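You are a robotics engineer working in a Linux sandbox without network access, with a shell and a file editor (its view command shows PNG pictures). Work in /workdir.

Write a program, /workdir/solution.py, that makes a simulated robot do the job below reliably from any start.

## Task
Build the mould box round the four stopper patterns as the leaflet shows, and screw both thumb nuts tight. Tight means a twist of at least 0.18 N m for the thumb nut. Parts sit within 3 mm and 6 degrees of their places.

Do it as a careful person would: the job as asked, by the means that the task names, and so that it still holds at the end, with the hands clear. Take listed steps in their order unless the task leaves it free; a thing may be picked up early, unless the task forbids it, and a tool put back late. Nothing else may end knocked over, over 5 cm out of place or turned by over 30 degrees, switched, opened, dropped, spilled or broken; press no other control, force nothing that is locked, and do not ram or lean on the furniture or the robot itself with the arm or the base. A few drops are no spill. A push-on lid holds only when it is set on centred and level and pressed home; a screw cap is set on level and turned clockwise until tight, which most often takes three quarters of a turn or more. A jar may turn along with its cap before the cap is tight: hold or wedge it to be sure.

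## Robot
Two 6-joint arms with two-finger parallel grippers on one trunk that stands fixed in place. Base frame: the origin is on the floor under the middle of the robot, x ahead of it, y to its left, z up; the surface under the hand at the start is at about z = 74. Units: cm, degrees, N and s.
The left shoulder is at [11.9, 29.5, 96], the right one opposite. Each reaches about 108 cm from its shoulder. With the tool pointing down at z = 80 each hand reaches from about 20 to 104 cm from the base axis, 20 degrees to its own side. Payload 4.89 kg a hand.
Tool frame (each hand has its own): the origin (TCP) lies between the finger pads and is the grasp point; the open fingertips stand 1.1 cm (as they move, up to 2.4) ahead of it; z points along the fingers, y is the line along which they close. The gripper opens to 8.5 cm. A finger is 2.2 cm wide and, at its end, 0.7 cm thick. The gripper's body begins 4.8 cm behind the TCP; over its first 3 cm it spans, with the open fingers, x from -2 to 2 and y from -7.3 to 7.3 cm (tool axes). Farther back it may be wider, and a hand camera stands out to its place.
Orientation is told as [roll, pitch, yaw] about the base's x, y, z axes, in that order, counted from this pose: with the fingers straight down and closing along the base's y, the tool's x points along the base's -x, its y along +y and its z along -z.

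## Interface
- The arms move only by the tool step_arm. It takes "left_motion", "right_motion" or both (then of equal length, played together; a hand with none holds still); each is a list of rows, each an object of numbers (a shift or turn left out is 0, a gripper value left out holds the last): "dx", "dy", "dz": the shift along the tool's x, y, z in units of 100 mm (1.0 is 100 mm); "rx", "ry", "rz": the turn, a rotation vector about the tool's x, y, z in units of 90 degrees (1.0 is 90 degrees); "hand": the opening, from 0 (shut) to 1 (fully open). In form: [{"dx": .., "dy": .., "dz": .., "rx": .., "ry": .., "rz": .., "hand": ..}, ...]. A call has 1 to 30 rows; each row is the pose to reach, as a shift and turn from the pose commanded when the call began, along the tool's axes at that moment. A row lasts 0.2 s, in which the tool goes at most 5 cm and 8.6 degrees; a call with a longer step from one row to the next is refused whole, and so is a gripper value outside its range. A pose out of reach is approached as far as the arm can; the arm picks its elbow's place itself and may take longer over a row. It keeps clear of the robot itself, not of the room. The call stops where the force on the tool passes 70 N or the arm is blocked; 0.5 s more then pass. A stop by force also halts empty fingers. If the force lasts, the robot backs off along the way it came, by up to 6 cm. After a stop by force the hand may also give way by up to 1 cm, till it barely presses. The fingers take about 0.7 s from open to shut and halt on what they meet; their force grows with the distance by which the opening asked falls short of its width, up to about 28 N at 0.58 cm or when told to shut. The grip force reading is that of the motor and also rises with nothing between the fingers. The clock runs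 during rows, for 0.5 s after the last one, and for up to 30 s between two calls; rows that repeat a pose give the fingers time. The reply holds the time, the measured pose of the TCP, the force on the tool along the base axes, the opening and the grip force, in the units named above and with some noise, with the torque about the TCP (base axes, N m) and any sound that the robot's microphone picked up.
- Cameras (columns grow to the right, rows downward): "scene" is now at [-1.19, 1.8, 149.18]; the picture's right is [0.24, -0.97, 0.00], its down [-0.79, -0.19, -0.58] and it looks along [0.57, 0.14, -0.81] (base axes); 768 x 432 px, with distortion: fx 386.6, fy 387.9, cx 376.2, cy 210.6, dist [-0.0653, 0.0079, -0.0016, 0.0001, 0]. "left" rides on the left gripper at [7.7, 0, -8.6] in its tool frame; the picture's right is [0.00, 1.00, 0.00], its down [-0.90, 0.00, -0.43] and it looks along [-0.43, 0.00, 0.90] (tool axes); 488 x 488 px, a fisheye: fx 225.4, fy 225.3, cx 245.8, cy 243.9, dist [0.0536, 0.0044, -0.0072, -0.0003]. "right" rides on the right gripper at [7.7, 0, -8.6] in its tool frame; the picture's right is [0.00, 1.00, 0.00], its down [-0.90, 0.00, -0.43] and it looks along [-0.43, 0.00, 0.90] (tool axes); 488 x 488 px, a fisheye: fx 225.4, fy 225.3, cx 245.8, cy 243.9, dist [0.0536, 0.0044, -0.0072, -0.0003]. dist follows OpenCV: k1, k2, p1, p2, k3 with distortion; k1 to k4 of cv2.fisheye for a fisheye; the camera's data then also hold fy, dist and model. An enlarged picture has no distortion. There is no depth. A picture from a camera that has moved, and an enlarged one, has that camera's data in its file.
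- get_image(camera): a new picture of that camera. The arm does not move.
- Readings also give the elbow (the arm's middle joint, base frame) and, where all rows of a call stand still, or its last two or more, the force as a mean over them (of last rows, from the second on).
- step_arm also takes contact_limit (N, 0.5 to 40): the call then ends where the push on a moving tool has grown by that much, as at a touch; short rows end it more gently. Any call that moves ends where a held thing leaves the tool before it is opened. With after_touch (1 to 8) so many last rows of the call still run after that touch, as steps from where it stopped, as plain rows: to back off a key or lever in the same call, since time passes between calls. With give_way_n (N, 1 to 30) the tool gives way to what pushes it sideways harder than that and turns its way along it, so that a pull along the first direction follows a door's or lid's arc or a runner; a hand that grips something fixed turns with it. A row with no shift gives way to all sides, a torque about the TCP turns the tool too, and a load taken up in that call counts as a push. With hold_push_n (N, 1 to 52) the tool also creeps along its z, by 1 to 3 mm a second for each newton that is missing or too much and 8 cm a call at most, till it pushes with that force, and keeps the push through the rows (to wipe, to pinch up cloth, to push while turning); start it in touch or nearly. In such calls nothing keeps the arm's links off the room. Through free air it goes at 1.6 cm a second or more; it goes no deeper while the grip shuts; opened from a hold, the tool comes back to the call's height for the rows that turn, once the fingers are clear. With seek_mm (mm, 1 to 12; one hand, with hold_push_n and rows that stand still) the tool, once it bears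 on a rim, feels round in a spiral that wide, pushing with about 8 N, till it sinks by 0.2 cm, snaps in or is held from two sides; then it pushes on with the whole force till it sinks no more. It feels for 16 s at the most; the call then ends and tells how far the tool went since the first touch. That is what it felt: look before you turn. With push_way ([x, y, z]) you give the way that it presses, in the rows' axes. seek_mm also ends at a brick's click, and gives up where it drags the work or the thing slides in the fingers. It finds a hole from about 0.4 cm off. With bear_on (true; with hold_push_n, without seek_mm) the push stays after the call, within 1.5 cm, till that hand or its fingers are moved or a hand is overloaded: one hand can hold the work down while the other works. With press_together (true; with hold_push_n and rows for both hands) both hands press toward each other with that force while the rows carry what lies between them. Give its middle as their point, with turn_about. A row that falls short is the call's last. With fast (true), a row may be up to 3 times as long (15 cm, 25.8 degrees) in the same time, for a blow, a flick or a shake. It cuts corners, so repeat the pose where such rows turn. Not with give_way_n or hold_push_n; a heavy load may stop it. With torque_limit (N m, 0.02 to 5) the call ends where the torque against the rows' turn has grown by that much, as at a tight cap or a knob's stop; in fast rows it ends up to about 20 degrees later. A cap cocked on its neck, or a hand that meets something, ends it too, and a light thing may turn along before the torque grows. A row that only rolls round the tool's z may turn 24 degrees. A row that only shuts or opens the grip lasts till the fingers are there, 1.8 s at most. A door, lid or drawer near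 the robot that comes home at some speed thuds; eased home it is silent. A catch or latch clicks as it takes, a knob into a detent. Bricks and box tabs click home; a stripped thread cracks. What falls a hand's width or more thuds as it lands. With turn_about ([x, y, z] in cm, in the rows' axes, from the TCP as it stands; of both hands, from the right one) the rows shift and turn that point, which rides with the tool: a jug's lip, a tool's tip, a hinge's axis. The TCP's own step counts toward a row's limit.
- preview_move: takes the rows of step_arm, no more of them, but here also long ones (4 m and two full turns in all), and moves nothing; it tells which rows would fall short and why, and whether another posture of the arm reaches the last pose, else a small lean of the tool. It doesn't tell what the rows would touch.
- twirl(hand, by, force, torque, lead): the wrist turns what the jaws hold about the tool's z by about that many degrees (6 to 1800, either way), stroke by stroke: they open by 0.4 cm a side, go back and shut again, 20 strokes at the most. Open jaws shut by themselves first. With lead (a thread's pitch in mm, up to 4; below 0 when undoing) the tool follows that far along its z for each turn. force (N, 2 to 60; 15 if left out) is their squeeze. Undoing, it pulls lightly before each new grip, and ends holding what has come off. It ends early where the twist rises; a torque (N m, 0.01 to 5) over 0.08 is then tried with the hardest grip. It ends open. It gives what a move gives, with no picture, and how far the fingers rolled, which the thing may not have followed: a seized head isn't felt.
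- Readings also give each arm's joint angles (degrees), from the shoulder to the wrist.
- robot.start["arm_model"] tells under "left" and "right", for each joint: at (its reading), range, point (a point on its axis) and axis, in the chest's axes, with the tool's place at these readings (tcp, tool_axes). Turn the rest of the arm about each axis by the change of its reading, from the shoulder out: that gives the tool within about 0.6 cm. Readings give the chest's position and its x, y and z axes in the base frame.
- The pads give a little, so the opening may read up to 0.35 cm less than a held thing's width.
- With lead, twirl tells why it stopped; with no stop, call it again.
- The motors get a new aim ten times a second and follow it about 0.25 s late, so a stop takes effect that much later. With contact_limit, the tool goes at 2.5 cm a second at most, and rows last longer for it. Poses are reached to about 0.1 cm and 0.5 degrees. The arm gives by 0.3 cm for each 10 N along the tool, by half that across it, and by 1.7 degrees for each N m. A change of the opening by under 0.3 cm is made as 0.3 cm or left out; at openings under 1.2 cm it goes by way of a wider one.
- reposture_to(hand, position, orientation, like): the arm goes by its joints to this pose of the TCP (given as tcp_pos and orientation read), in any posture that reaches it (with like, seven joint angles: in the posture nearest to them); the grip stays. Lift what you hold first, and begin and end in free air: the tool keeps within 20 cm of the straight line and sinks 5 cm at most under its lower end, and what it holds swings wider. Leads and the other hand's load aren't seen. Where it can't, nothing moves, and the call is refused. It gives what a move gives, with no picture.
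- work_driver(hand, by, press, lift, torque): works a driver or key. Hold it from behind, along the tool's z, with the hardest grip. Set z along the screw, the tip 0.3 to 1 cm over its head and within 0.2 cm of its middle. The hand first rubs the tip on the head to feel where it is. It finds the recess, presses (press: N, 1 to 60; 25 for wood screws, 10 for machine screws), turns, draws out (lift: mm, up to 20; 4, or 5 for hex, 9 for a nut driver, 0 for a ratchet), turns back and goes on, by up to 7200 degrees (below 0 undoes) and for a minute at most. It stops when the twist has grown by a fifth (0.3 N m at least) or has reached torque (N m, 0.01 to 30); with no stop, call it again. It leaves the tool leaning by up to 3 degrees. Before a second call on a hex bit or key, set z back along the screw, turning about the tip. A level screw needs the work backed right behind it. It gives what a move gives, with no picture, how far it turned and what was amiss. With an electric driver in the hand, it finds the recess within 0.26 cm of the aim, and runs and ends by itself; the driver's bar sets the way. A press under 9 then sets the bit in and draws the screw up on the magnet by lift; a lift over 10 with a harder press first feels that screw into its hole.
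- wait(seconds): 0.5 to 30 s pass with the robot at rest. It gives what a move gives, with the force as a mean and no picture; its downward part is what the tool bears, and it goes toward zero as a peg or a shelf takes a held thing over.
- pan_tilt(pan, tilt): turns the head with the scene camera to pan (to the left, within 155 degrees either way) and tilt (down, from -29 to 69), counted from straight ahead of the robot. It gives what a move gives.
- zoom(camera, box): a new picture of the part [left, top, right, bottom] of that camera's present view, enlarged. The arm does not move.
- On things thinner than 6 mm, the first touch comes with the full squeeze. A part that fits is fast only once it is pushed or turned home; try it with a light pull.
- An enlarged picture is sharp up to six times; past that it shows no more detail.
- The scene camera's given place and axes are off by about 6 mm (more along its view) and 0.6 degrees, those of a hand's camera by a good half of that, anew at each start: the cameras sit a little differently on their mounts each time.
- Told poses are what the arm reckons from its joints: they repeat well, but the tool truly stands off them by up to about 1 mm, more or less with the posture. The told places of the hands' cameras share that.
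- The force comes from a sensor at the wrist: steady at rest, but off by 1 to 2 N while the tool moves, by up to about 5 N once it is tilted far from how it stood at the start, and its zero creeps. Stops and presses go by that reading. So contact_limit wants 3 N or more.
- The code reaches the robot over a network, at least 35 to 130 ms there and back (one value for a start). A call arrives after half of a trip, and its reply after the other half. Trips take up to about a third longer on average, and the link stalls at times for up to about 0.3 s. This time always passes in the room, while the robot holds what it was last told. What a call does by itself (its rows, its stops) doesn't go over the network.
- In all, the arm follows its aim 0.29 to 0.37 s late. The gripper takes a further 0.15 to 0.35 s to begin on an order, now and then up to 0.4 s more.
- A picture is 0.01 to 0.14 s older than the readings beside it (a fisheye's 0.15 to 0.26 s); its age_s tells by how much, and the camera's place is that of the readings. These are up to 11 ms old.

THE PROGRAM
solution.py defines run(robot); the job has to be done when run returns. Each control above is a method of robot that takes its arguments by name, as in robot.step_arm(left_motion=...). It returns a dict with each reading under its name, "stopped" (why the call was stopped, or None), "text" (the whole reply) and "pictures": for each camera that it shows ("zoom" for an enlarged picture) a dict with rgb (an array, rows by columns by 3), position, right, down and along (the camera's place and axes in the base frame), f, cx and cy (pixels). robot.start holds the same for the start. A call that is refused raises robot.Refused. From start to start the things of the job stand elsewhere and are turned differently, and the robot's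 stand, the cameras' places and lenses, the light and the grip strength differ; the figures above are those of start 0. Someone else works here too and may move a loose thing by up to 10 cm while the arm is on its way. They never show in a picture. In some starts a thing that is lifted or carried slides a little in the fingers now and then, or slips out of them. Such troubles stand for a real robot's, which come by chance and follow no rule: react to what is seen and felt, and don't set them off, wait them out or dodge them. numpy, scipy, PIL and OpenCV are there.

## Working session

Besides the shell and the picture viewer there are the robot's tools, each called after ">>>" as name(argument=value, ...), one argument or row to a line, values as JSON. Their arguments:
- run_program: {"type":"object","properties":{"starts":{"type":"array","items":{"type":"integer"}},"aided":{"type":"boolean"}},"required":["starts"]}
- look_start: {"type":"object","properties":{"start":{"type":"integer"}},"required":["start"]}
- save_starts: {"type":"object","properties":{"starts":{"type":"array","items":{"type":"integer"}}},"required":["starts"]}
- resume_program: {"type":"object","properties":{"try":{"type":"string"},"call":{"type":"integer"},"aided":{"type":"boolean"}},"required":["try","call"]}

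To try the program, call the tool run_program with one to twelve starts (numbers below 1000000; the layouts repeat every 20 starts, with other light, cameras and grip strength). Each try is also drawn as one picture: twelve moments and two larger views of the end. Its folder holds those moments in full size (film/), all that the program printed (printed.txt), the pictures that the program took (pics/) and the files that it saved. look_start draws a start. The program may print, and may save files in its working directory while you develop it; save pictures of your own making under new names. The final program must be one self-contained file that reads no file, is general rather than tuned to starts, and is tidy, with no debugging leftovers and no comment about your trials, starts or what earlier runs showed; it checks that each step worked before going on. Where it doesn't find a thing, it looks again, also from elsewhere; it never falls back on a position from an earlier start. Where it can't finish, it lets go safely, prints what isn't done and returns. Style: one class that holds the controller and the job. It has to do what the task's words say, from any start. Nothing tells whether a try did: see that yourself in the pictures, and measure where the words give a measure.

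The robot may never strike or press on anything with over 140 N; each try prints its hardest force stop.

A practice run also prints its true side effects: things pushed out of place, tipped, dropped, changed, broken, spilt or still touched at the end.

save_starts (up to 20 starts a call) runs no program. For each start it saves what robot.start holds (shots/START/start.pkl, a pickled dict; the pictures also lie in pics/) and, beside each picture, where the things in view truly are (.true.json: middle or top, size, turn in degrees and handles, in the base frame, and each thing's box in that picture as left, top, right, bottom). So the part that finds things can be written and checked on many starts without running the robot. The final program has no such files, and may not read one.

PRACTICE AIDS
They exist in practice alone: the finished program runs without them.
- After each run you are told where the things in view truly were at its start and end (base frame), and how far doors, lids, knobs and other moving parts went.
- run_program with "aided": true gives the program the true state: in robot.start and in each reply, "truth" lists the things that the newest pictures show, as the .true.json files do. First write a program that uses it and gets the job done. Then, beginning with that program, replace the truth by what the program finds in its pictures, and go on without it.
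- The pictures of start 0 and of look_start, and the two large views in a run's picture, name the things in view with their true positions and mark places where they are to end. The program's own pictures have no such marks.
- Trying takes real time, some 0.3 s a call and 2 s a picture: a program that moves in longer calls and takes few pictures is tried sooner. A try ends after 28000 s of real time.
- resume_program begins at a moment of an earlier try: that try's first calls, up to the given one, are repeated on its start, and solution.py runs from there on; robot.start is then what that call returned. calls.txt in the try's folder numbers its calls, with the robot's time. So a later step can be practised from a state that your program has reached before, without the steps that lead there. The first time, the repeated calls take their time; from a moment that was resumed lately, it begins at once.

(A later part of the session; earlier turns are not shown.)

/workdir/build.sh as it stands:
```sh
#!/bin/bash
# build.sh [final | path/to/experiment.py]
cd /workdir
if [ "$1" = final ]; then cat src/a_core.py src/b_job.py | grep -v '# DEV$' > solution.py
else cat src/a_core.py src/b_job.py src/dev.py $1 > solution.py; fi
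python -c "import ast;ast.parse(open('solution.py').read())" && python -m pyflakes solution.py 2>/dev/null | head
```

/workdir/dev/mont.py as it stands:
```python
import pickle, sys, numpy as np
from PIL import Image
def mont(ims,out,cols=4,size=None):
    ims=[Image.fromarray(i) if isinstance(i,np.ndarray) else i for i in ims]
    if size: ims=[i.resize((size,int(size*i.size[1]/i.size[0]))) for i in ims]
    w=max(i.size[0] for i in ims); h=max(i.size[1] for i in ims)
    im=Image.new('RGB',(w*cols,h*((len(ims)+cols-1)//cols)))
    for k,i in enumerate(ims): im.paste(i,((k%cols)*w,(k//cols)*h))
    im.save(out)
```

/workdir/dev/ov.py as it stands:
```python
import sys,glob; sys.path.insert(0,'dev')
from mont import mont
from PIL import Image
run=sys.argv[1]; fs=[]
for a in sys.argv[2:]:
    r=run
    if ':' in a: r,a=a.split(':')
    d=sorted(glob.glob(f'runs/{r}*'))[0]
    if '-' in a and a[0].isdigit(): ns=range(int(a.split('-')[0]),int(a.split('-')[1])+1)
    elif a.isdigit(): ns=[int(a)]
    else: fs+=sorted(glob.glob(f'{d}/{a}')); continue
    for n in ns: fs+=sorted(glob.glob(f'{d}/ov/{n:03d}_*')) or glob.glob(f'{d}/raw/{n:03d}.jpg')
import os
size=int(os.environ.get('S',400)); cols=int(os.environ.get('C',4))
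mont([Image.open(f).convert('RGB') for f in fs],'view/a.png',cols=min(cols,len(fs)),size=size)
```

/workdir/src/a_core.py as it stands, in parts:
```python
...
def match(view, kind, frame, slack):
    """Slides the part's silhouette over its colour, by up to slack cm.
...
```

>>> run_program(
  starts=[3016,5026,5093,5037,6004,6008,6009,6010,6002,6001],
)

```text
start 3016: the program ran to its end; ended at 1501 s after 639 calls; force stops 0; side effects: none; picture: runs/029_start3016/film.png
truly, at the start (base frame, cm): mould box base middle [64.5, 7.0, 78.8], turned -175.0 degrees; ball stopper pattern middle [60.0, -6.8, 76.2], turned -55.0 degrees; faceted stopper pattern middle [57.7, -15.8, 76.2], turned 119.0 degrees; pointed stopper pattern middle [63.9, -22.4, 76.5], turned -27.0 degrees; drum stopper pattern middle [52.7, -28.2, 76.0], turned 52.0 degrees; locating dome middle [76.5, -19.1, 74.9], turned -105.0 degrees; locating dome middle [87.8, -32.9, 74.9], turned -88.0 degrees; locating dome middle [89.0, -24.7, 74.9], turned 32.0 degrees; locating dome middle [88.2, -19.6, 74.9], turned 22.0 degrees; corner post middle [93.1, 33.8, 77.5], turned -54.0 degrees; corner post middle [76.7, 45.1, 77.5], turned 19.0 degrees; corner post middle [54.4, 20.5, 77.5], turned 141.0 degrees; corner post middle [64.2, 24.3, 77.5], turned 105.0 degrees; long wall middle [68.8, 27.0, 77.5], turned -90.0 degrees; long wall middle [73.2, 27.0, 77.5], turned -90.0 degrees; short wall middle [77.6, 31.8, 77.5], turned -90.0 degrees
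truly, at the end (base frame, cm): mould box base middle [64.5, 7.0, 78.8], turned -175.0 degrees; ball stopper pattern middle [69.6, 7.4, 78.0], turned -61.0 degrees; faceted stopper pattern middle [66.1, 7.1, 78.0], turned 140.0 degrees; pointed stopper pattern middle [62.8, 6.8, 78.3], turned -23.0 degrees; drum stopper pattern middle [59.4, 6.6, 77.8], turned 57.0 degrees; locating dome middle [60.9, 9.4, 76.7], turned -26.0 degrees; locating dome middle [67.7, 9.9, 76.7], turned 7.0 degrees; locating dome middle [61.4, 4.0, 76.7], turned 67.0 degrees; locating dome middle [68.1, 4.6, 76.7], turned 131.0 degrees; corner post middle [56.4, 2.1, 78.3], turned -85.0 degrees; corner post middle [73.3, 3.5, 78.3], turned 5.0 degrees; corner post middle [72.7, 11.9, 78.3], turned -175.0 degrees; corner post middle [55.7, 10.5, 78.3], turned 95.0 degrees; long wall middle [64.9, 2.8, 78.8], turned 5.0 degrees; long wall middle [64.2, 11.2, 78.8], turned 5.0 degrees; short wall middle [73.0, 7.7, 78.8], turned 95.0 degrees
The mould box is built and both thumb nuts are tight.

start 5026: the program ran to its end; ended at 1302 s after 588 calls; force stops 0; side effects: none; picture: runs/029_start5026/film.png
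truly, at the start (base frame, cm): mould box base middle [55.0, 17.5, 78.8], turned -156.0 degrees; ball stopper pattern middle [52.0, 1.1, 76.2], turned 147.0 degrees; faceted stopper pattern middle [49.6, -24.5, 76.2], turned -103.0 degrees; pointed stopper pattern middle [65.9, 1.9, 76.5], turned 22.0 degrees; drum stopper pattern middle [59.7, -18.6, 76.0], turned 64.0 degrees; locating dome middle [57.3, -14.3, 74.9], turned -118.0 degrees; locating dome middle [56.3, -26.2, 74.9], turned 165.0 degrees; locating dome middle [82.9, -16.0, 74.9], turned 150.0 degrees; locating dome middle [84.1, -12.2, 74.9], turned -138.0 degrees; corner post middle [50.2, 40.1, 77.5], turned -76.0 degrees; corner post middle [78.4, 41.8, 77.5], turned -174.0 degrees; corner post middle [85.8, 47.6, 77.5], turned -12.0 degrees; corner post middle [35.5, 22.6, 77.5], turned -45.0 degrees; long wall middle [57.8, 43.4, 77.5], turned -93.0 degrees; long wall middle [62.2, 43.2, 77.5], turned -93.0 degrees; short wall middle [66.8, 47.8, 77.5], turned -93.0 degrees
truly, at the end (base frame, cm): mould box base middle [55.0, 17.6, 78.8], turned -156.0 degrees; ball stopper pattern middle [59.6, 19.6, 78.0], turned -158.0 degrees; faceted stopper pattern middle [56.5, 18.2, 78.0], turned -66.0 degrees; pointed stopper pattern middle [53.4, 16.9, 78.3], turned 76.0 degrees; drum stopper pattern middle [50.3, 15.5, 77.8], turned 133.0 degrees; locating dome middle [57.0, 21.5, 76.7], turned -138.0 degrees; locating dome middle [50.8, 18.6, 76.7], turned -81.0 degrees; locating dome middle [53.0, 13.7, 76.7], turned -141.0 degrees; locating dome middle [59.2, 16.5, 76.7], turned -39.0 degrees; corner post middle [61.1, 24.9, 78.3], turned -66.0 degrees; corner post middle [45.6, 17.9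, 78.3], turned -156.0 degrees; corner post middle [49.0, 10.2, 78.3], turned -156.0 degrees; corner post middle [64.5, 17.2, 78.3], turned 24.0 degrees; long wall middle [56.8, 13.7, 78.8], turned -156.0 degrees; long wall middle [53.4, 21.4, 78.8], turned -156.0 degrees; short wall middle [47.3, 14.0, 78.8], turned 114.0 degrees
The mould box is built and both thumb nuts are tight.

start 5093: the program ran to its end; ended at 1610 s after 677 calls; force stops 0; side effects: none; picture: runs/029_start5093/film.png
truly, at the start (base frame, cm): mould box base middle [70.2, 4.9, 78.8], turned -89.0 degrees; ball stopper pattern middle [94.4, -32.7, 76.2], turned 30.0 degrees; faceted stopper pattern middle [73.5, -13.6, 76.2], turned 106.0 degrees; pointed stopper pattern middle [81.3, -19.8, 76.5], turned 136.0 degrees; drum stopper pattern middle [52.1, 4.8, 76.0], turned 165.0 degrees; locating dome middle [80.4, -37.2, 74.9], turned -153.0 degrees; locating dome middle [53.8, -32.7, 74.9], turned 60.0 degrees; locating dome middle [66.0, -20.9, 74.9], turned 36.0 degrees; locating dome middle [73.4, -29.7, 74.9], turned 78.0 degrees; corner post middle [89.9, 41.6, 77.5], turned 84.0 degrees; corner post middle [54.0, 11.7, 77.5], turned -62.0 degrees; corner post middle [79.0, 43.0, 77.5], turned 165.0 degrees; corner post middle [52.1, 24.8, 77.5], turned -170.0 degrees; long wall middle [65.1, 36.0, 77.5], turned -88.0 degrees; long wall middle [69.4, 36.2, 77.5], turned -88.0 degrees; short wall middle [73.7, 41.1, 77.5], turned -88.0 degrees
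truly, at the end (base frame, cm): mould box base middle [70.1, 4.9, 78.8], turned -89.0 degrees; ball stopper pattern middle [70.0, 10.0, 78.0], turned 165.0 degrees; faceted stopper pattern middle [70.1, 6.6, 78.0], turned 136.0 degrees; pointed stopper pattern middle [70.2, 3.1, 78.3], turned -163.0 degrees; drum stopper pattern middle [70.2, -0.2, 77.8], turned 135.0 degrees; locating dome middle [72.8, 1.5, 76.7], turned -92.0 degrees; locating dome middle [67.3, 8.2, 76.7], turned 61.0 degrees; locating dome middle [67.4, 1.4, 76.7], turned 37.0 degrees; locating dome middle [72.7, 8.3, 76.7], turned 79.0 degrees; corner post middle [65.8, 13.3, 78.3], turned 91.0 degrees; corner post middle [74.2, 13.4, 78.3], turned 1.0 degrees; corner post middle [74.5, -3.6, 78.3], turned -179.0 degrees; corner post middle [66.0, -3.7, 78.3], turned -179.0 degrees; long wall middle [74.3, 4.9, 78.8], turned 91.0 degrees; long wall middle [65.9, 4.7, 78.8], turned 91.0 degrees; short wall middle [70.3, -3.7, 78.8], turned -179.0 degrees
The mould box is built and both thumb nuts are tight.

start 5037: the program ran to its end; ended at 1439 s after 646 calls; force stops 0; side effects: none; picture: runs/029_start5037/film.png
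truly, at the start (base frame, cm): mould box base middle [67.0, 19.5, 78.8], turned -90.0 degrees; ball stopper pattern middle [95.4, -7.5, 76.2], turned 70.0 degrees; faceted stopper pattern middle [51.4, 25.8, 76.2], turned -107.0 degrees; pointed stopper pattern middle [80.4, -5.1, 76.5], turned -115.0 degrees; drum stopper pattern middle [51.4, 5.3, 76.0], turned 134.0 degrees; locating dome middle [72.9, -7.4, 74.9], turned 159.0 degrees; locating dome middle [53.0, 16.9, 74.9], turned -169.0 degrees; locating dome middle [57.6, -9.0, 74.9], turned -178.0 degrees; locating dome middle [82.8, 3.9, 74.9], turned 72.0 degrees; corner post middle [76.3, 28.0, 77.5], turned -10.0 degrees; corner post middle [52.4, 41.8, 77.5], turned -139.0 degrees; corner post middle [98.7, 49.4, 77.5], turned -19.0 degrees; corner post middle [56.2, 29.3, 77.5], turned -174.0 degrees; long wall middle [66.2, 47.0, 77.5], turned -103.0 degrees; long wall middle [70.5, 46.0, 77.5], turned -103.0 degrees; short wall middle [75.8, 49.7, 77.5], turned -103.0 degrees
truly, at the end (base frame, cm): mould box base middle [66.9, 19.5, 78.8], turned -90.0 degrees; ball stopper pattern middle [66.9, 24.7, 78.0], turned -34.0 degrees; faceted stopper pattern middle [66.9, 21.3, 78.0], turned -180.0 degrees; pointed stopper pattern middle [66.9, 17.9, 78.3], turned -145.0 degrees; drum stopper pattern middle [66.9, 14.5, 77.8], turned 75.0 degrees; locating dome middle [64.2, 16.2, 76.7], turned -176.0 degrees; locating dome middle [64.2, 22.9, 76.7], turned -154.0 degrees; locating dome middle [69.6, 16.2, 76.7], turned -148.0 degrees; locating dome middle [69.6, 22.9, 76.7], turned 133.0 degrees; corner post middle [62.7, 11.0, 78.3], turned 1.0 degrees; corner post middle [71.1, 11.0, 78.3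], turned -179.0 degrees; corner post middle [71.1, 28.0, 78.3], turned 0.0 degrees; corner post middle [62.7, 28.1, 78.3], turned 180.0 degrees; long wall middle [71.1, 19.5, 78.8], turned 90.0 degrees; long wall middle [62.7, 19.5, 78.8], turned 90.0 degrees; short wall middle [66.9, 11.0, 78.8], turned 180.0 degrees
The mould box is built and both thumb nuts are tight.

start 6004: the program ran to its end; ended at 1328 s after 591 calls; force stops 0; side effects: none; picture: runs/029_start6004/film.png
truly, at the start (base frame, cm): mould box base middle [67.0, 14.5, 78.8], turned -90.0 degrees; ball stopper pattern middle [63.4, -26.0, 76.2], turned 3.0 degrees; faceted stopper pattern middle [50.9, 17.7, 76.2], turned -168.0 degrees; pointed stopper pattern middle [59.7, -1.6, 76.5], turned -158.0 degrees; drum stopper pattern middle [80.5, -9.0, 76.0], turned 69.0 degrees; locating dome middle [81.4, -1.2, 74.9], turned 103.0 degrees; locating dome middle [68.2, -16.9, 74.9], turned 20.0 degrees; locating dome middle [74.8, -1.8, 74.9], turned 72.0 degrees; locating dome middle [87.5, -17.5, 74.9], turned -84.0 degrees; corner post middle [95.9, 45.8, 77.5], turned -136.0 degrees; corner post middle [51.4, 33.3, 77.5], turned 70.0 degrees; corner post middle [76.4, 5.8, 77.5], turned -178.0 degrees; corner post middle [86.7, 41.8, 77.5], turned 158.0 degrees; long wall middle [68.0, 40.4, 77.5], turned -78.0 degrees; long wall middle [72.3, 41.3, 77.5], turned -78.0 degrees; short wall middle [75.6, 46.9, 77.5], turned -78.0 degrees
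truly, at the end (base frame, cm): mould box base middle [66.9, 14.5, 78.8], turned -90.0 degrees; ball stopper pattern middle [66.9, 19.6, 78.0], turned 92.0 degrees; faceted stopper pattern middle [66.9, 16.2, 78.0], turned 135.0 degrees; pointed stopper pattern middle [66.9, 12.9, 78.3], turned -159.0 degrees; drum stopper pattern middle [66.9, 9.4, 77.8], turned 128.0 degrees; locating dome middle [69.6, 17.9, 76.7], turned -168.0 degrees; locating dome middle [64.2, 11.1, 76.7], turned 5.0 degrees; locating dome middle [64.2, 17.9, 76.7], turned 132.0 degrees; locating dome middle [69.6, 11.1, 76.7], turned -84.0 degrees; corner post middle [71.1, 23.0, 78.3], turned -90.0 degrees; corner post middle [62.7, 6.0, 78.3], turned 91.0 degrees; corner post middle [62.7, 23.0, 78.3], turned -179.0 degrees; corner post middle [71.1, 6.0, 78.3], turned 90.0 degrees; long wall middle [71.1, 14.5, 78.8], turned -90.0 degrees; long wall middle [62.7, 14.5, 78.8], turned -90.0 degrees; short wall middle [66.9, 23.0, 78.8], turned 180.0 degrees
The mould box is built and both thumb nuts are tight.

start 6008: the program ran to its end; ended at 1632 s after 707 calls; force stops 0; side effects: none; picture: runs/029_start6008/film.png
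truly, at the start (base frame, cm): mould box base middle [54.1, -5.4, 78.8], turned -157.0 degrees; ball stopper pattern middle [80.4, -36.6, 76.2], turned 166.0 degrees; faceted stopper pattern middle [53.5, -44.7, 76.2], turned 13.0 degrees; pointed stopper pattern middle [44.3, -32.6, 76.5], turned -47.0 degrees; drum stopper pattern middle [48.8, -27.0, 76.0], turned 152.0 degrees; locating dome middle [81.8, -29.5, 74.9], turned -55.0 degrees; locating dome middle [53.2, -28.8, 74.9], turned -169.0 degrees; locating dome middle [59.5, -27.8, 74.9], turned 2.0 degrees; locating dome middle [71.5, -6.5, 74.9], turned 88.0 degrees; corner post middle [73.4, 44.4, 77.5], turned -53.0 degrees; corner post middle [69.3, 26.0, 77.5], turned 155.0 degrees; corner post middle [74.3, 37.6, 77.5], turned 121.0 degrees; corner post middle [69.6, 17.3, 77.5], turned 170.0 degrees; long wall middle [49.9, 24.0, 77.5], turned -68.0 degrees; long wall middle [54.0, 25.7, 77.5], turned -68.0 degrees; short wall middle [56.3, 31.8, 77.5], turned -68.0 degrees
truly, at the end (base frame, cm): mould box base middle [54.0, -5.4, 78.8], turned -157.0 degrees; ball stopper pattern middle [58.7, -3.4, 78.0], turned -157.0 degrees; faceted stopper pattern middle [55.5, -4.8, 78.0], turned 68.0 degrees; pointed stopper pattern middle [52.4, -6.0, 78.3], turned -24.0 degrees; drum stopper pattern middle [49.4, -7.4, 77.8], turned 170.0 degrees; locating dome middle [49.9, -4.2, 76.7], turned 58.0 degrees; locating dome middle [56.1, -1.6, 76.7], turned -57.0 degrees; locating dome middle [58.2, -6.5, 76.7], turned 25.0 degrees; locating dome middle [52.0, -9.2, 76.7], turned 21.0 degrees; corner post middle [47.8, -12.6, 78.3], turned -67.0 degrees; corner post middle [44.6, -4.9, 78.3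], turned 112.0 degrees; corner post middle [63.5, -6.0, 78.3], turned 23.0 degrees; corner post middle [60.3, 1.8, 78.3], turned 113.0 degrees; long wall middle [55.7, -9.2, 78.8], turned 23.0 degrees; long wall middle [52.5, -1.5, 78.8], turned 23.0 degrees; short wall middle [61.9, -2.0, 78.8], turned -67.0 degrees
The mould box is built and both thumb nuts are tight.

start 6009: the program ran to its end; ended at 1635 s after 699 calls; force stops 0; side effects: none; picture: runs/029_start6009/film.png
truly, at the start (base frame, cm): mould box base middle [56.0, 17.3, 78.8], turned 4.0 degrees; ball stopper pattern middle [58.4, -12.0, 76.2], turned 108.0 degrees; faceted stopper pattern middle [81.6, 15.4, 76.2], turned -3.0 degrees; pointed stopper pattern middle [70.6, 5.9, 76.5], turned -32.0 degrees; drum stopper pattern middle [58.1, -0.7, 76.0], turned -24.0 degrees; locating dome middle [75.5, -30.0, 74.9], turned -23.0 degrees; locating dome middle [54.3, -17.9, 74.9], turned -126.0 degrees; locating dome middle [76.4, 7.9, 74.9], turned 150.0 degrees; locating dome middle [75.8, -19.5, 74.9], turned -55.0 degrees; corner post middle [107.3, 43.8, 77.5], turned 159.0 degrees; corner post middle [100.3, 38.8, 77.5], turned 132.0 degrees; corner post middle [87.6, 44.3, 77.5], turned -119.0 degrees; corner post middle [72.4, 51.0, 77.5], turned -147.0 degrees; long wall middle [67.6, 37.1, 77.5], turned -91.0 degrees; long wall middle [72.0, 37.0, 77.5], turned -91.0 degrees; short wall middle [76.5, 41.7, 77.5], turned -91.0 degrees
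truly, at the end (base frame, cm): mould box base middle [56.0, 17.4, 78.8], turned 4.0 degrees; ball stopper pattern middle [50.8, 17.0, 78.0], turned 142.0 degrees; faceted stopper pattern middle [54.2, 17.3, 78.0], turned 49.0 degrees; pointed stopper pattern middle [57.6, 17.4, 78.3], turned -13.0 degrees; drum stopper pattern middle [61.0, 17.7, 77.8], turned 9.0 degrees; locating dome middle [59.5, 14.9, 76.7], turned -146.0 degrees; locating dome middle [52.4, 19.9, 76.7], turned -167.0 degrees; locating dome middle [59.2, 20.3, 76.7], turned 79.0 degrees; locating dome middle [52.7, 14.4, 76.7], turned 37.0 degrees; corner post middle [64.7, 13.7, 78.3], turned -176.0 degrees; corner post middle [47.8, 12.6, 78.3], turned -176.0 degrees; corner post middle [64.2, 22.1, 78.3], turned -86.0 degrees; corner post middle [47.3, 21.0, 78.3], turned -86.0 degrees; long wall middle [56.3, 13.2, 78.8], turned -176.0 degrees; long wall middle [55.8, 21.5, 78.8], turned -176.0 degrees; short wall middle [47.5, 16.7, 78.8], turned 93.0 degrees
The mould box is built and both thumb nuts are tight.

start 6010: the program ran to its end; ended at 1491 s after 625 calls; force stops 0; side effects: none; picture: runs/029_start6010/film.png
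truly, at the start (base frame, cm): mould box base middle [71.1, 1.2, 78.8], turned -87.0 degrees; ball stopper pattern middle [53.8, -31.2, 76.2], turned -79.0 degrees; faceted stopper pattern middle [52.9, -38.4, 76.2], turned 161.0 degrees; pointed stopper pattern middle [67.6, -25.8, 76.5], turned -119.0 degrees; drum stopper pattern middle [81.2, -24.7, 76.0], turned 73.0 degrees; locating dome middle [80.3, -14.4, 74.9], turned 17.0 degrees; locating dome middle [99.9, -25.5, 74.9], turned 80.0 degrees; locating dome middle [81.0, -9.6, 74.9], turned 14.0 degrees; locating dome middle [76.7, -19.3, 74.9], turned -136.0 degrees; corner post middle [103.5, 25.8, 77.5], turned -24.0 degrees; corner post middle [91.1, 30.6, 77.5], turned -82.0 degrees; corner post middle [61.3, 35.2, 77.5], turned -121.0 degrees; corner post middle [58.2, -5.3, 77.5], turned 156.0 degrees; long wall middle [71.2, 29.3, 77.5], turned -110.0 degrees; long wall middle [75.4, 27.8, 77.5], turned -110.0 degrees; short wall middle [81.1, 30.9, 77.5], turned -110.0 degrees
truly, at the end (base frame, cm): mould box base middle [71.0, 1.1, 78.8], turned -87.0 degrees; ball stopper pattern middle [70.8, 6.2, 78.0], turned 14.0 degrees; faceted stopper pattern middle [71.0, 2.9, 78.0], turned 48.0 degrees; pointed stopper pattern middle [71.1, -0.6, 78.3], turned -25.0 degrees; drum stopper pattern middle [71.3, -4.0, 77.8], turned -164.0 degrees; locating dome middle [68.4, -2.4, 76.7], turned -70.0 degrees; locating dome middle [68.1, 4.4, 76.7], turned -133.0 degrees; corner post middle [74.9, 9.8, 78.3], turned 3.0 degrees; corner post middle [75.7, -7.2, 78.3], turned -87.0 degrees; corner post middle [66.5, 9.4, 78.3], turned -88.0 degrees; corner post middle [67.3, -7.5, 78.3], turned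 93.0 degrees; long wall middle [75.3, 1.3, 78.8], turned 93.0 degrees; long wall middle [66.9, 0.9, 78.8], turned 93.0 degrees; short wall middle [71.5, -7.3, 78.8], turned -177.0 degrees; short wall middle [70.7, 9.6, 78.8], turned -177.0 degrees; clamp bar middle [71.0, 1.1, 82.3], turned -87.0 degrees
The mould box is built and both thumb nuts are tight.

start 6002: the program ran to its end; ended at 1518 s after 666 calls; force stops 0; side effects: none; picture: runs/029_start6002/film.png
truly, at the start (base frame, cm): mould box base middle [58.6, 4.9, 78.8], turned -9.0 degrees; ball stopper pattern middle [86.6, -19.1, 76.2], turned -20.0 degrees; faceted stopper pattern middle [79.3, -14.8, 76.2], turned -47.0 degrees; pointed stopper pattern middle [63.6, -22.6, 76.5], turned 24.0 degrees; drum stopper pattern middle [70.6, -32.2, 76.0], turned -136.0 degrees; locating dome middle [97.6, -24.3, 74.9], turned 124.0 degrees; locating dome middle [95.6, -29.9, 74.9], turned 9.0 degrees; locating dome middle [59.7, -28.4, 74.9], turned 24.0 degrees; locating dome middle [53.5, -31.3, 74.9], turned 95.0 degrees; corner post middle [92.2, 29.7, 77.5], turned -67.0 degrees; corner post middle [97.6, 28.0, 77.5], turned 109.0 degrees; corner post middle [77.7, -4.0, 77.5], turned -116.0 degrees; corner post middle [77.1, 10.4, 77.5], turned -62.0 degrees; long wall middle [56.0, 33.9, 77.5], turned -102.0 degrees; long wall middle [60.3, 33.0, 77.5], turned -102.0 degrees; short wall middle [65.6, 36.8, 77.5], turned -102.0 degrees
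truly, at the end (base frame, cm): mould box base middle [58.6, 4.8, 78.8], turned -9.0 degrees; ball stopper pattern middle [53.5, 5.6, 78.0], turned -58.0 degrees; faceted stopper pattern middle [56.9, 5.1, 78.0], turned -54.0 degrees; pointed stopper pattern middle [60.3, 4.5, 78.3], turned 11.0 degrees; drum stopper pattern middle [63.6, 4.0, 77.8], turned -152.0 degrees; locating dome middle [55.7, 8.0, 76.7], turned 131.0 degrees; locating dome middle [61.5, 1.6, 76.7], turned 75.0 degrees; locating dome middle [54.8, 2.7, 76.7], turned 108.0 degrees; locating dome middle [62.3, 7.0, 76.7], turned -3.0 degrees; corner post middle [67.7, 7.6, 78.3], turned -9.0 degrees; corner post middle [50.9, 10.3, 78.3], turned -99.0 degrees; corner post middle [49.5, 2.0, 78.3], turned 171.0 degrees; corner post middle [66.3, -0.7, 78.3], turned -99.0 degrees; long wall middle [58.0, 0.6, 78.8], turned 171.0 degrees; long wall middle [59.3, 9.0, 78.8], turned 171.0 degrees; short wall middle [67.0, 3.4, 78.8], turned 80.0 degrees
The mould box is built and both thumb nuts are tight.

start 6001: the program ran to its end; ended at 1410 s after 613 calls; force stops 0; side effects: none; picture: runs/029_start6001/film.png
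truly, at the start (base frame, cm): mould box base middle [72.5, 7.9, 78.8], turned -99.0 degrees; ball stopper pattern middle [63.8, -17.0, 76.2], turned -6.0 degrees; faceted stopper pattern middle [76.6, -14.2, 76.2], turned -30.0 degrees; pointed stopper pattern middle [93.9, -19.4, 76.5], turned -101.0 degrees; drum stopper pattern middle [67.3, -9.7, 76.0], turned 86.0 degrees; locating dome middle [87.7, -11.7, 74.9], turned 137.0 degrees; locating dome middle [69.8, -30.7, 74.9], turned -149.0 degrees; locating dome middle [55.3, -0.1, 74.9], turned -90.0 degrees; locating dome middle [68.5, -22.3, 74.9], turned -168.0 degrees; corner post middle [89.9, 28.0, 77.5], turned -91.0 degrees; corner post middle [86.6, 23.0, 77.5], turned -56.0 degrees; corner post middle [57.3, 16.3, 77.5], turned 52.0 degrees; corner post middle [86.8, 40.9, 77.5], turned 166.0 degrees; long wall middle [64.7, 33.6, 77.5], turned -65.0 degrees; long wall middle [68.7, 35.5, 77.5], turned -65.0 degrees; short wall middle [70.7, 41.7, 77.5], turned -65.0 degrees
truly, at the end (base frame, cm): mould box base middle [72.2, 8.0, 78.8], turned -99.0 degrees; ball stopper pattern middle [73.0, 13.0, 78.0], turned -74.0 degrees; faceted stopper pattern middle [72.5, 9.6, 78.0], turned 81.0 degrees; pointed stopper pattern middle [72.0, 6.3, 78.3], turned -21.0 degrees; drum stopper pattern middle [71.4, 2.9, 77.8], turned 122.0 degrees; locating dome middle [75.4, 10.9, 76.7], turned 113.0 degrees; locating dome middle [74.3, 4.2, 76.7], turned 172.0 degrees; locating dome middle [70.0, 11.7, 76.7], turned -70.0 degrees; locating dome middle [69.0, 5.1, 76.7], turned -177.0 degrees; corner post middle [77.7, 15.7, 78.3], turned -99.0 degrees; corner post middle [75.1, -1.1, 78.3], turned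 -99.0 degrees; corner post middle [66.8, 0.2, 78.3], turned 82.0 degrees; corner post middle [69.4, 17.0, 78.3], turned 171.0 degrees; long wall middle [76.4, 7.3, 78.8], turned -99.0 degrees; long wall middle [68.0, 8.6, 78.8], turned -99.0 degrees; short wall middle [73.6, 16.3, 78.8], turned -9.0 degrees
The mould box is built and both thumb nuts are tight.
```

```bash
cd /workdir; rm -rf src_v8; cp -r src src_v8; ./build.sh final; cp solution.py final_v8.py; grep -hE "TROUBLE" runs/029_*/log.txt | sort | uniq -c; ls runs/029_start3016/film | tr '\n' ' '; python - <<'E'
from PIL import Image
print(Image.open('runs/029_start3016/film.png').size)
E
grep -A14 "===== tighten" runs/029_start3016/log.txt | cut -c1-260 | head -5; grep -h "twirl 1800 0.26" runs/029_*/log.txt | sed 's/.*STOP//' | sed 's/[0-9]\+/N/g' | sort | uniq -c
```

```text
      1 TROUBLE LookupError('the drum pattern is not where it was')
      1 TROUBLE LookupError('the fingers missed the ball pattern')
      1 TROUBLE LookupError('the locating dome is not where it was')
      2 TROUBLE LookupError('the locating dome slipped out of the fingers')
      1 TROUBLE LookupError('the short wall slipped out of the fingers')
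      2 TROUBLE LookupError('the thumb nut slipped out of the fingers')
      1 TROUBLE RuntimeError('the right arm was stopped on its way: stopped in row 1 (right hand): the held thing left the tool; the commanded pose is now the measured one')
00_0s.png 01_36s.png 02_93s.png 03_157s.png 04_223s.png 05_315s.png 06_489s.png 07_671s.png 08_834s.png 09_982s.png 10_1334s.png 11_1501s.png (1280, 1000)
===== tighten
   . 587 r t1342 n24  [41.87,-61.97,107.83] [0.2,0.,-0.1] e [-0.13,0.03,-0.17] F [0.3,0.2,-0.2] M [-0.04,0.06,-0.02] w 4.12 0.00  
   . 588 l t1347 n21  [75.78,7.91,88.64] [-0.2,0.1,-25.1] e [0.11,-0.04,0.] F [1.,-0.1,0.2] M [0.02,0.16,0.01] w 4.08 0.10  
  fit plate #208 base plate [64.64,6.91,74.] yaw 4.65 d [0.12,-0.13,-0.01] [-0.,0.,-0.1] q 0.00 sup 0.99
   . 590 l t1348 n4  [75.8,7.83,87.62] [-0.2,0.1,-25.1] e [-0.01,0.02,-0.01] F [1.3,0.6,-0.1] M [-0.08,0.17,0.] w 4.08 0.10  
     30  the twist at the wrist rose to the torque asked for rolled N.N
```

View /workdir/runs/029_start3016/film.png

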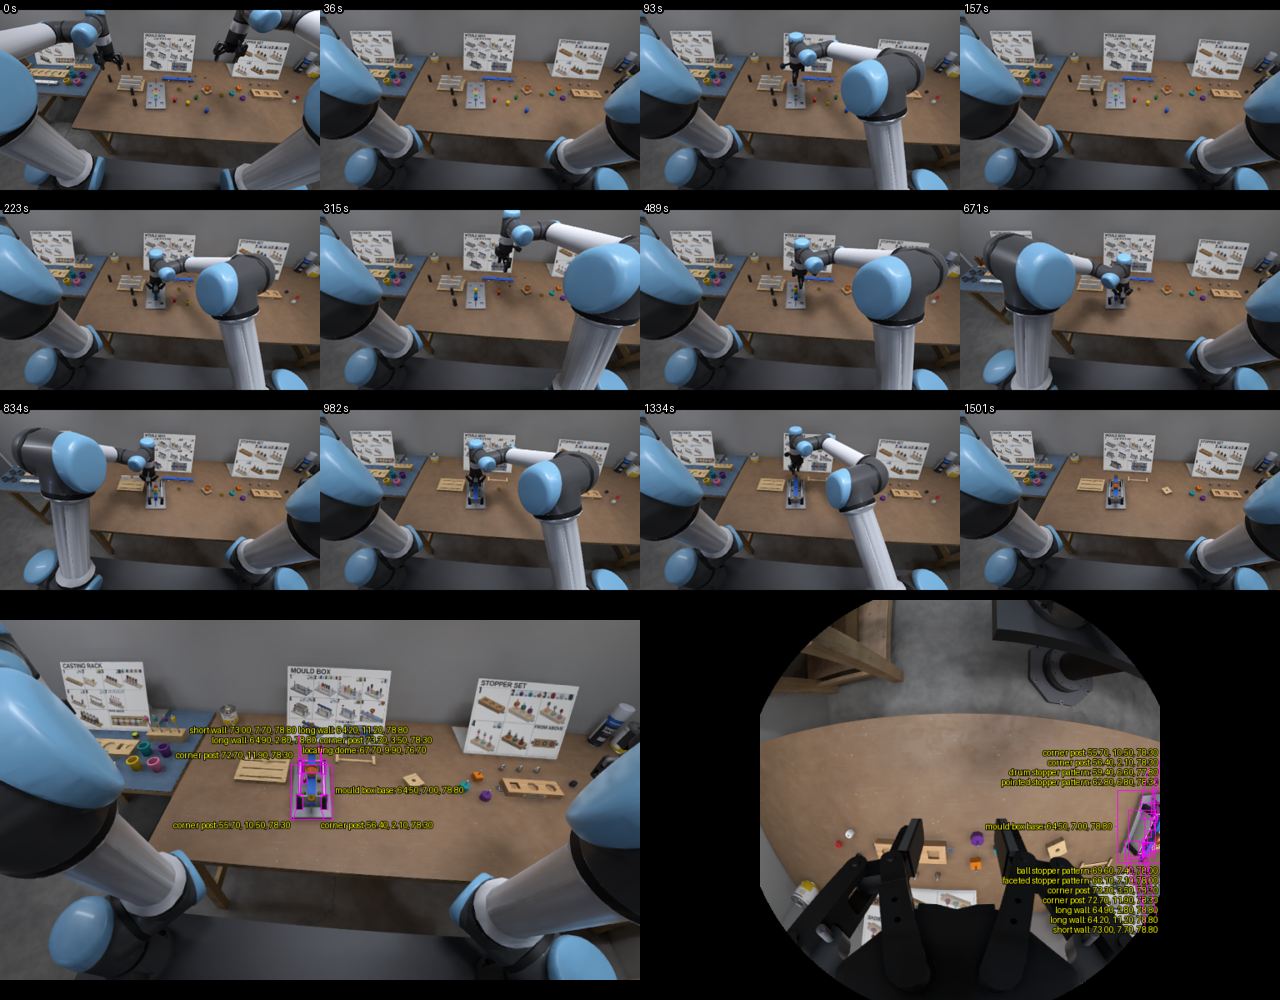

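```bash
cd /workdir && f=$(grep -l "fingers missed" runs/029_*/log.txt); echo $f; grep -B12 -A22 "fingers missed" $f | grep -v "^   rest" | cut -c1-230; f=$(grep -l "stopped on its way" runs/029_*/log.txt); echo $f;  grep -B10 -A12 "stopped on its way" $f | grep -v "^   rest" | cut -c1-230
```

```text
runs/029_start3016/log.txt
  fit seated #64 faceted pattern [66.23,7.18,75.88] yaw 27.46 d [-0.,0.02,0.03] [0.,-0.08,0.15] q 0.00 sup 0.98
===== ball pattern [5.1,0.]
plan ball pattern right [60.,-6.7,76.21] pitch -0.00 slant 0 edge False steps 0 room 2.85 cost 0.55 direct True
   . 159 r t282 n8  [59.97,-6.75,87.72] [0.,0.2,14.9] e [-0.03,-0.05,-0.] F [0.1,0.6,0.2] M [-0.08,0.01,-0.01] w 4.08 0.00  
  fit part #65 ball pattern [60.07,-6.71,74.] yaw -0.00 d [0.07,-0.01,0.] [-0.,0.,-0.] q 0.94 sup 1.00
   . 161 r t286 n9 {'contact_limit': 6} [60.05,-6.73,81.66] [0.,0.2,14.9] e [-0.03,-0.02,0.] F [0.4,0.4,-0.1] M [-0.06,0.05,0.04] w 4.08 0.00  
  fit part #66 ball pattern [60.16,-6.66,74.] yaw -0.00 d [0.09,0.06,0.] [-0.,0.,0.] q 0.00 sup 0.82
   . 163 r t288 n5 {'contact_limit': 6} [60.14,-6.63,79.31] [0.,0.2,14.9] e [-0.02,0.03,-0.01] F [0.2,-0.2,0.3] M [0.01,0.03,0.] w 4.08 0.00  
   . 164 r t290 n6 {'contact_limit': 6} [60.16,-6.68,78.33] [0.,0.2,14.9] e [-0.,-0.02,0.01] F [0.,0.4,0.5] M [-0.05,0.01,0.01] w 4.08 0.10  
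   . 165 r t292 n1  [60.16,-6.69,78.33] [0.,0.2,14.9] e [-0.,-0.03,0.01] F [-0.2,0.2,0.4] M [-0.02,-0.01,0.01] w 0.00 16.30  
   . 166 r t293 n1  [60.16,-6.69,78.33] [0.,0.2,14.9] e [-0.,-0.02,0.01] F [0.1,0.1,0.3] M [-0.01,0.03,0.01] w 0.80 0.10  
   . 167 r t295 n6  [60.15,-6.68,81.35] [0.,0.1,14.9] e [-0.01,-0.,0.02] F [-0.3,0.,-0.2] M [0.,-0.04,-0.01] w 0.80 0.10  
TROUBLE LookupError('the fingers missed the ball pattern')
   . 168 r t296 n2  [60.12,-6.71,86.47] [0.,0.1,14.9] e [-0.04,-0.03,0.] F [-0.1,0.4,-0.2] M [-0.07,-0.02,-0.03] w 0.80 0.00  
   . 169 r t303 n22  [65.94,-4.66,100.99] [0.2,0.1,-109.7] e [-0.06,0.04,-0.01] F [-0.1,0.1,-0.3] M [-0.01,-0.02,-0.01] w 8.47 0.10  
   . 171 r t307 n19  [58.03,2.34,101.04] [0.,-3.,-0.3] e [0.03,0.04,0.04] F [0.6,-0.4,0.] M [0.06,0.09,0.01] w 8.47 0.10  
   . 173 r t310 n9  [57.99,-15.73,101.] [0.1,-3.,0.2] e [-0.01,-0.03,-0.] F [-0.1,0.3,-0.1] M [-0.07,-0.02,-0.01] w 8.47 0.00  
   . 175 r t315 n19  [66.01,-8.71,101.] [-0.3,-0.2,110.] e [0.01,-0.01,-0.] F [-0.2,-0.1,0.] M [-0.01,-0.04,0.01] w 8.47 0.10  
runs/029_start6008/log.txt
  fit part #207 thumb nut [61.19,-23.05,74.] yaw 0.00 d [-0.01,0.05,-0.] [-0.,0.,0.] q 0.91 sup 0.98
   . 573 r t1062 n12 {'contact_limit': 6} [61.21,-23.08,78.57] [0.,0.1,0.1] e [0.01,-0.04,-0.04] F [0.,0.6,1.] M [-0.08,0.,-0.01] w 4.16 0.20  
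  fit part #208 thumb nut [61.23,-23.04,74.] yaw 0.00 d [0.03,0.01,-0.] [-0.,0.,0.] q 0.91 sup 0.95
   . 575 r t1064 n9 {'contact_limit': 6} [61.2,-23.08,76.72] [0.,0.1,0.1] e [-0.03,-0.05,-0.01] F [0.5,-0.2,1.] M [0.02,0.07,-0.01] w 4.16 0.10  
   . 576 r t1066 n1  [61.21,-23.07,76.73] [0.,-0.1,0.1] e [-0.01,-0.02,0.01] F [0.3,0.1,0.3] M [-0.03,0.04,-0.02] w 2.73 43.50  
  fit held #209 thumb nut [61.27,-23.09,74.] yaw 0.08 d [0.05,-0.01,0.] [-0.12,0.,-0.] q 0.00 sup 0.94
  fit held #209 thumb nut [61.25,-23.1,74.02] yaw 0.08 d [-0.01,-0.02,0.01] [-0.94,0.27,0.] q 0.00 sup 0.98
   . 578 r t1068 n6 {'contact_limit': 20} [61.21,-23.09,79.68] [0.,-0.1,0.1] e [-0.01,-0.04,-0.05] F [0.6,0.2,0.2] M [-0.04,0.08,-0.03] w 1.87 2.10  
TROUBLE LookupError('the thumb nut slipped out of the fingers')
   . 579 r t1069 n2  [61.21,-23.09,79.72] [0.,-0.1,0.1] e [-0.01,-0.02,-6.75] F [0.4,0.3,-0.3] M [-0.06,0.06,-0.03] w 0.00 33.50 STOP stopped in row 1 (right hand): the held thing left the tool;  
TROUBLE RuntimeError('the right arm was stopped on its way: stopped in row 1 (right hand): the held thing left the tool; the commanded pose is now the measured one')
   . 580 r t1070 n2  [61.25,-23.06,86.47] [0.1,-0.2,0.1] e [0.04,0.03,-0.01] F [0.3,-0.1,0.5] M [0.,0.05,-0.04] w 0.00 33.60  
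   . 581 r t1076 n20  [67.16,-21.08,101.01] [0.2,-0.1,-109.8] e [-0.05,0.,0.01] F [0.6,0.1,1.1] M [-0.03,0.08,-0.03] w 8.53 0.20  
   . 583 r t1080 n19  [59.26,-14.07,101.02] [0.1,-2.8,-0.1] e [0.05,0.01,0.02] F [0.7,-0.3,1.1] M [0.04,0.09,-0.02] w 8.53 0.10  
   . 585 r t1083 n9  [59.16,-32.04,101.01] [0.1,-2.8,-0.1] e [-0.04,0.04,0.01] F [0.2,0.2,0.1] M [-0.02,0.04,-0.02] w 8.53 0.10  
   . 587 r t1088 n19  [67.21,-25.07,101.] [0.,-0.1,109.9] e [0.01,0.01,-0.] F [-0.8,-0.6,0.9] M [0.06,-0.12,-0.02] w 8.53 0.00  
```

```bash
cd /workdir && S=450 C=2 python dev/ov.py 029_start3016 65-66; grep -A3 "fingers missed" runs/029_start3016/log.txt >/dev/null; grep "located ball" runs/029_start3016/log.txt; grep -h "fit part" runs/0{19,22,28,29}_*/log.txt | python -c "
import sys,re,collections,numpy as np
d=collections.defaultdict(list)
for l in sys.stdin:
    m=re.match(r'\s*fit part #\d+ (.+?) \[.* q (\S+) sup (\S+)',l); d[m[1]].append((float(m[2]),float(m[3])))
for k,v in d.items():
    v=np.array(v); print(k,len(v),'q',np.histogram(v[:,0],[-2,-.005,.005,.2,.4,.6,1.01])[0],'sup where q<.2',np.sort(v[v[:,0]<.2,1])[:30])
"
```

```text
located ball pattern [67, 68, 69, 70] [67.15,-9.93,76.22] tilt 0.00 yaw 11.69 scores 1.05 0.53 0.27
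located ball pattern [71, 72, 73, 74] [67.14,-9.91,76.25] tilt 0.00 yaw 15.08 scores 1.05
drum pattern 102 q [ 0  3  0  1  1 97] sup where q<.2 [0.18 0.21 0.32]
pointed pattern 96 q [ 0  3  0  0  0 93] sup where q<.2 [0.11 0.29 0.31]
faceted pattern 82 q [ 0  0  0  0  0 82] sup where q<.2 []
ball pattern 96 q [ 0  4  0  0  0 92] sup where q<.2 [0.05 0.31 0.48 0.82]
locating dome 392 q [  0   3   0   0   2 387] sup where q<.2 [0.28 0.55 0.56]
corner post 390 q [  1   0   0   5  21 363] sup where q<.2 [0.98]
long wall 175 q [  1   0   0   0   0 174] sup where q<.2 [0.23]
short wall 188 q [  0   0   3   5   0 180] sup where q<.2 [0.37 0.38 0.83]
clamp bar 82 q [ 0 16  0  0  0 66] sup where q<.2 [0.83 0.83 0.88 0.88 0.88 0.89 0.92 0.92 0.93 0.94 0.95 0.95 0.97 0.98
 0.98 0.98]
thumb nut 184 q [  0   0   0   0   0 184] sup where q<.2 []
funnel 83 q [ 0  0  0  0  0 83] sup where q<.2 []
```

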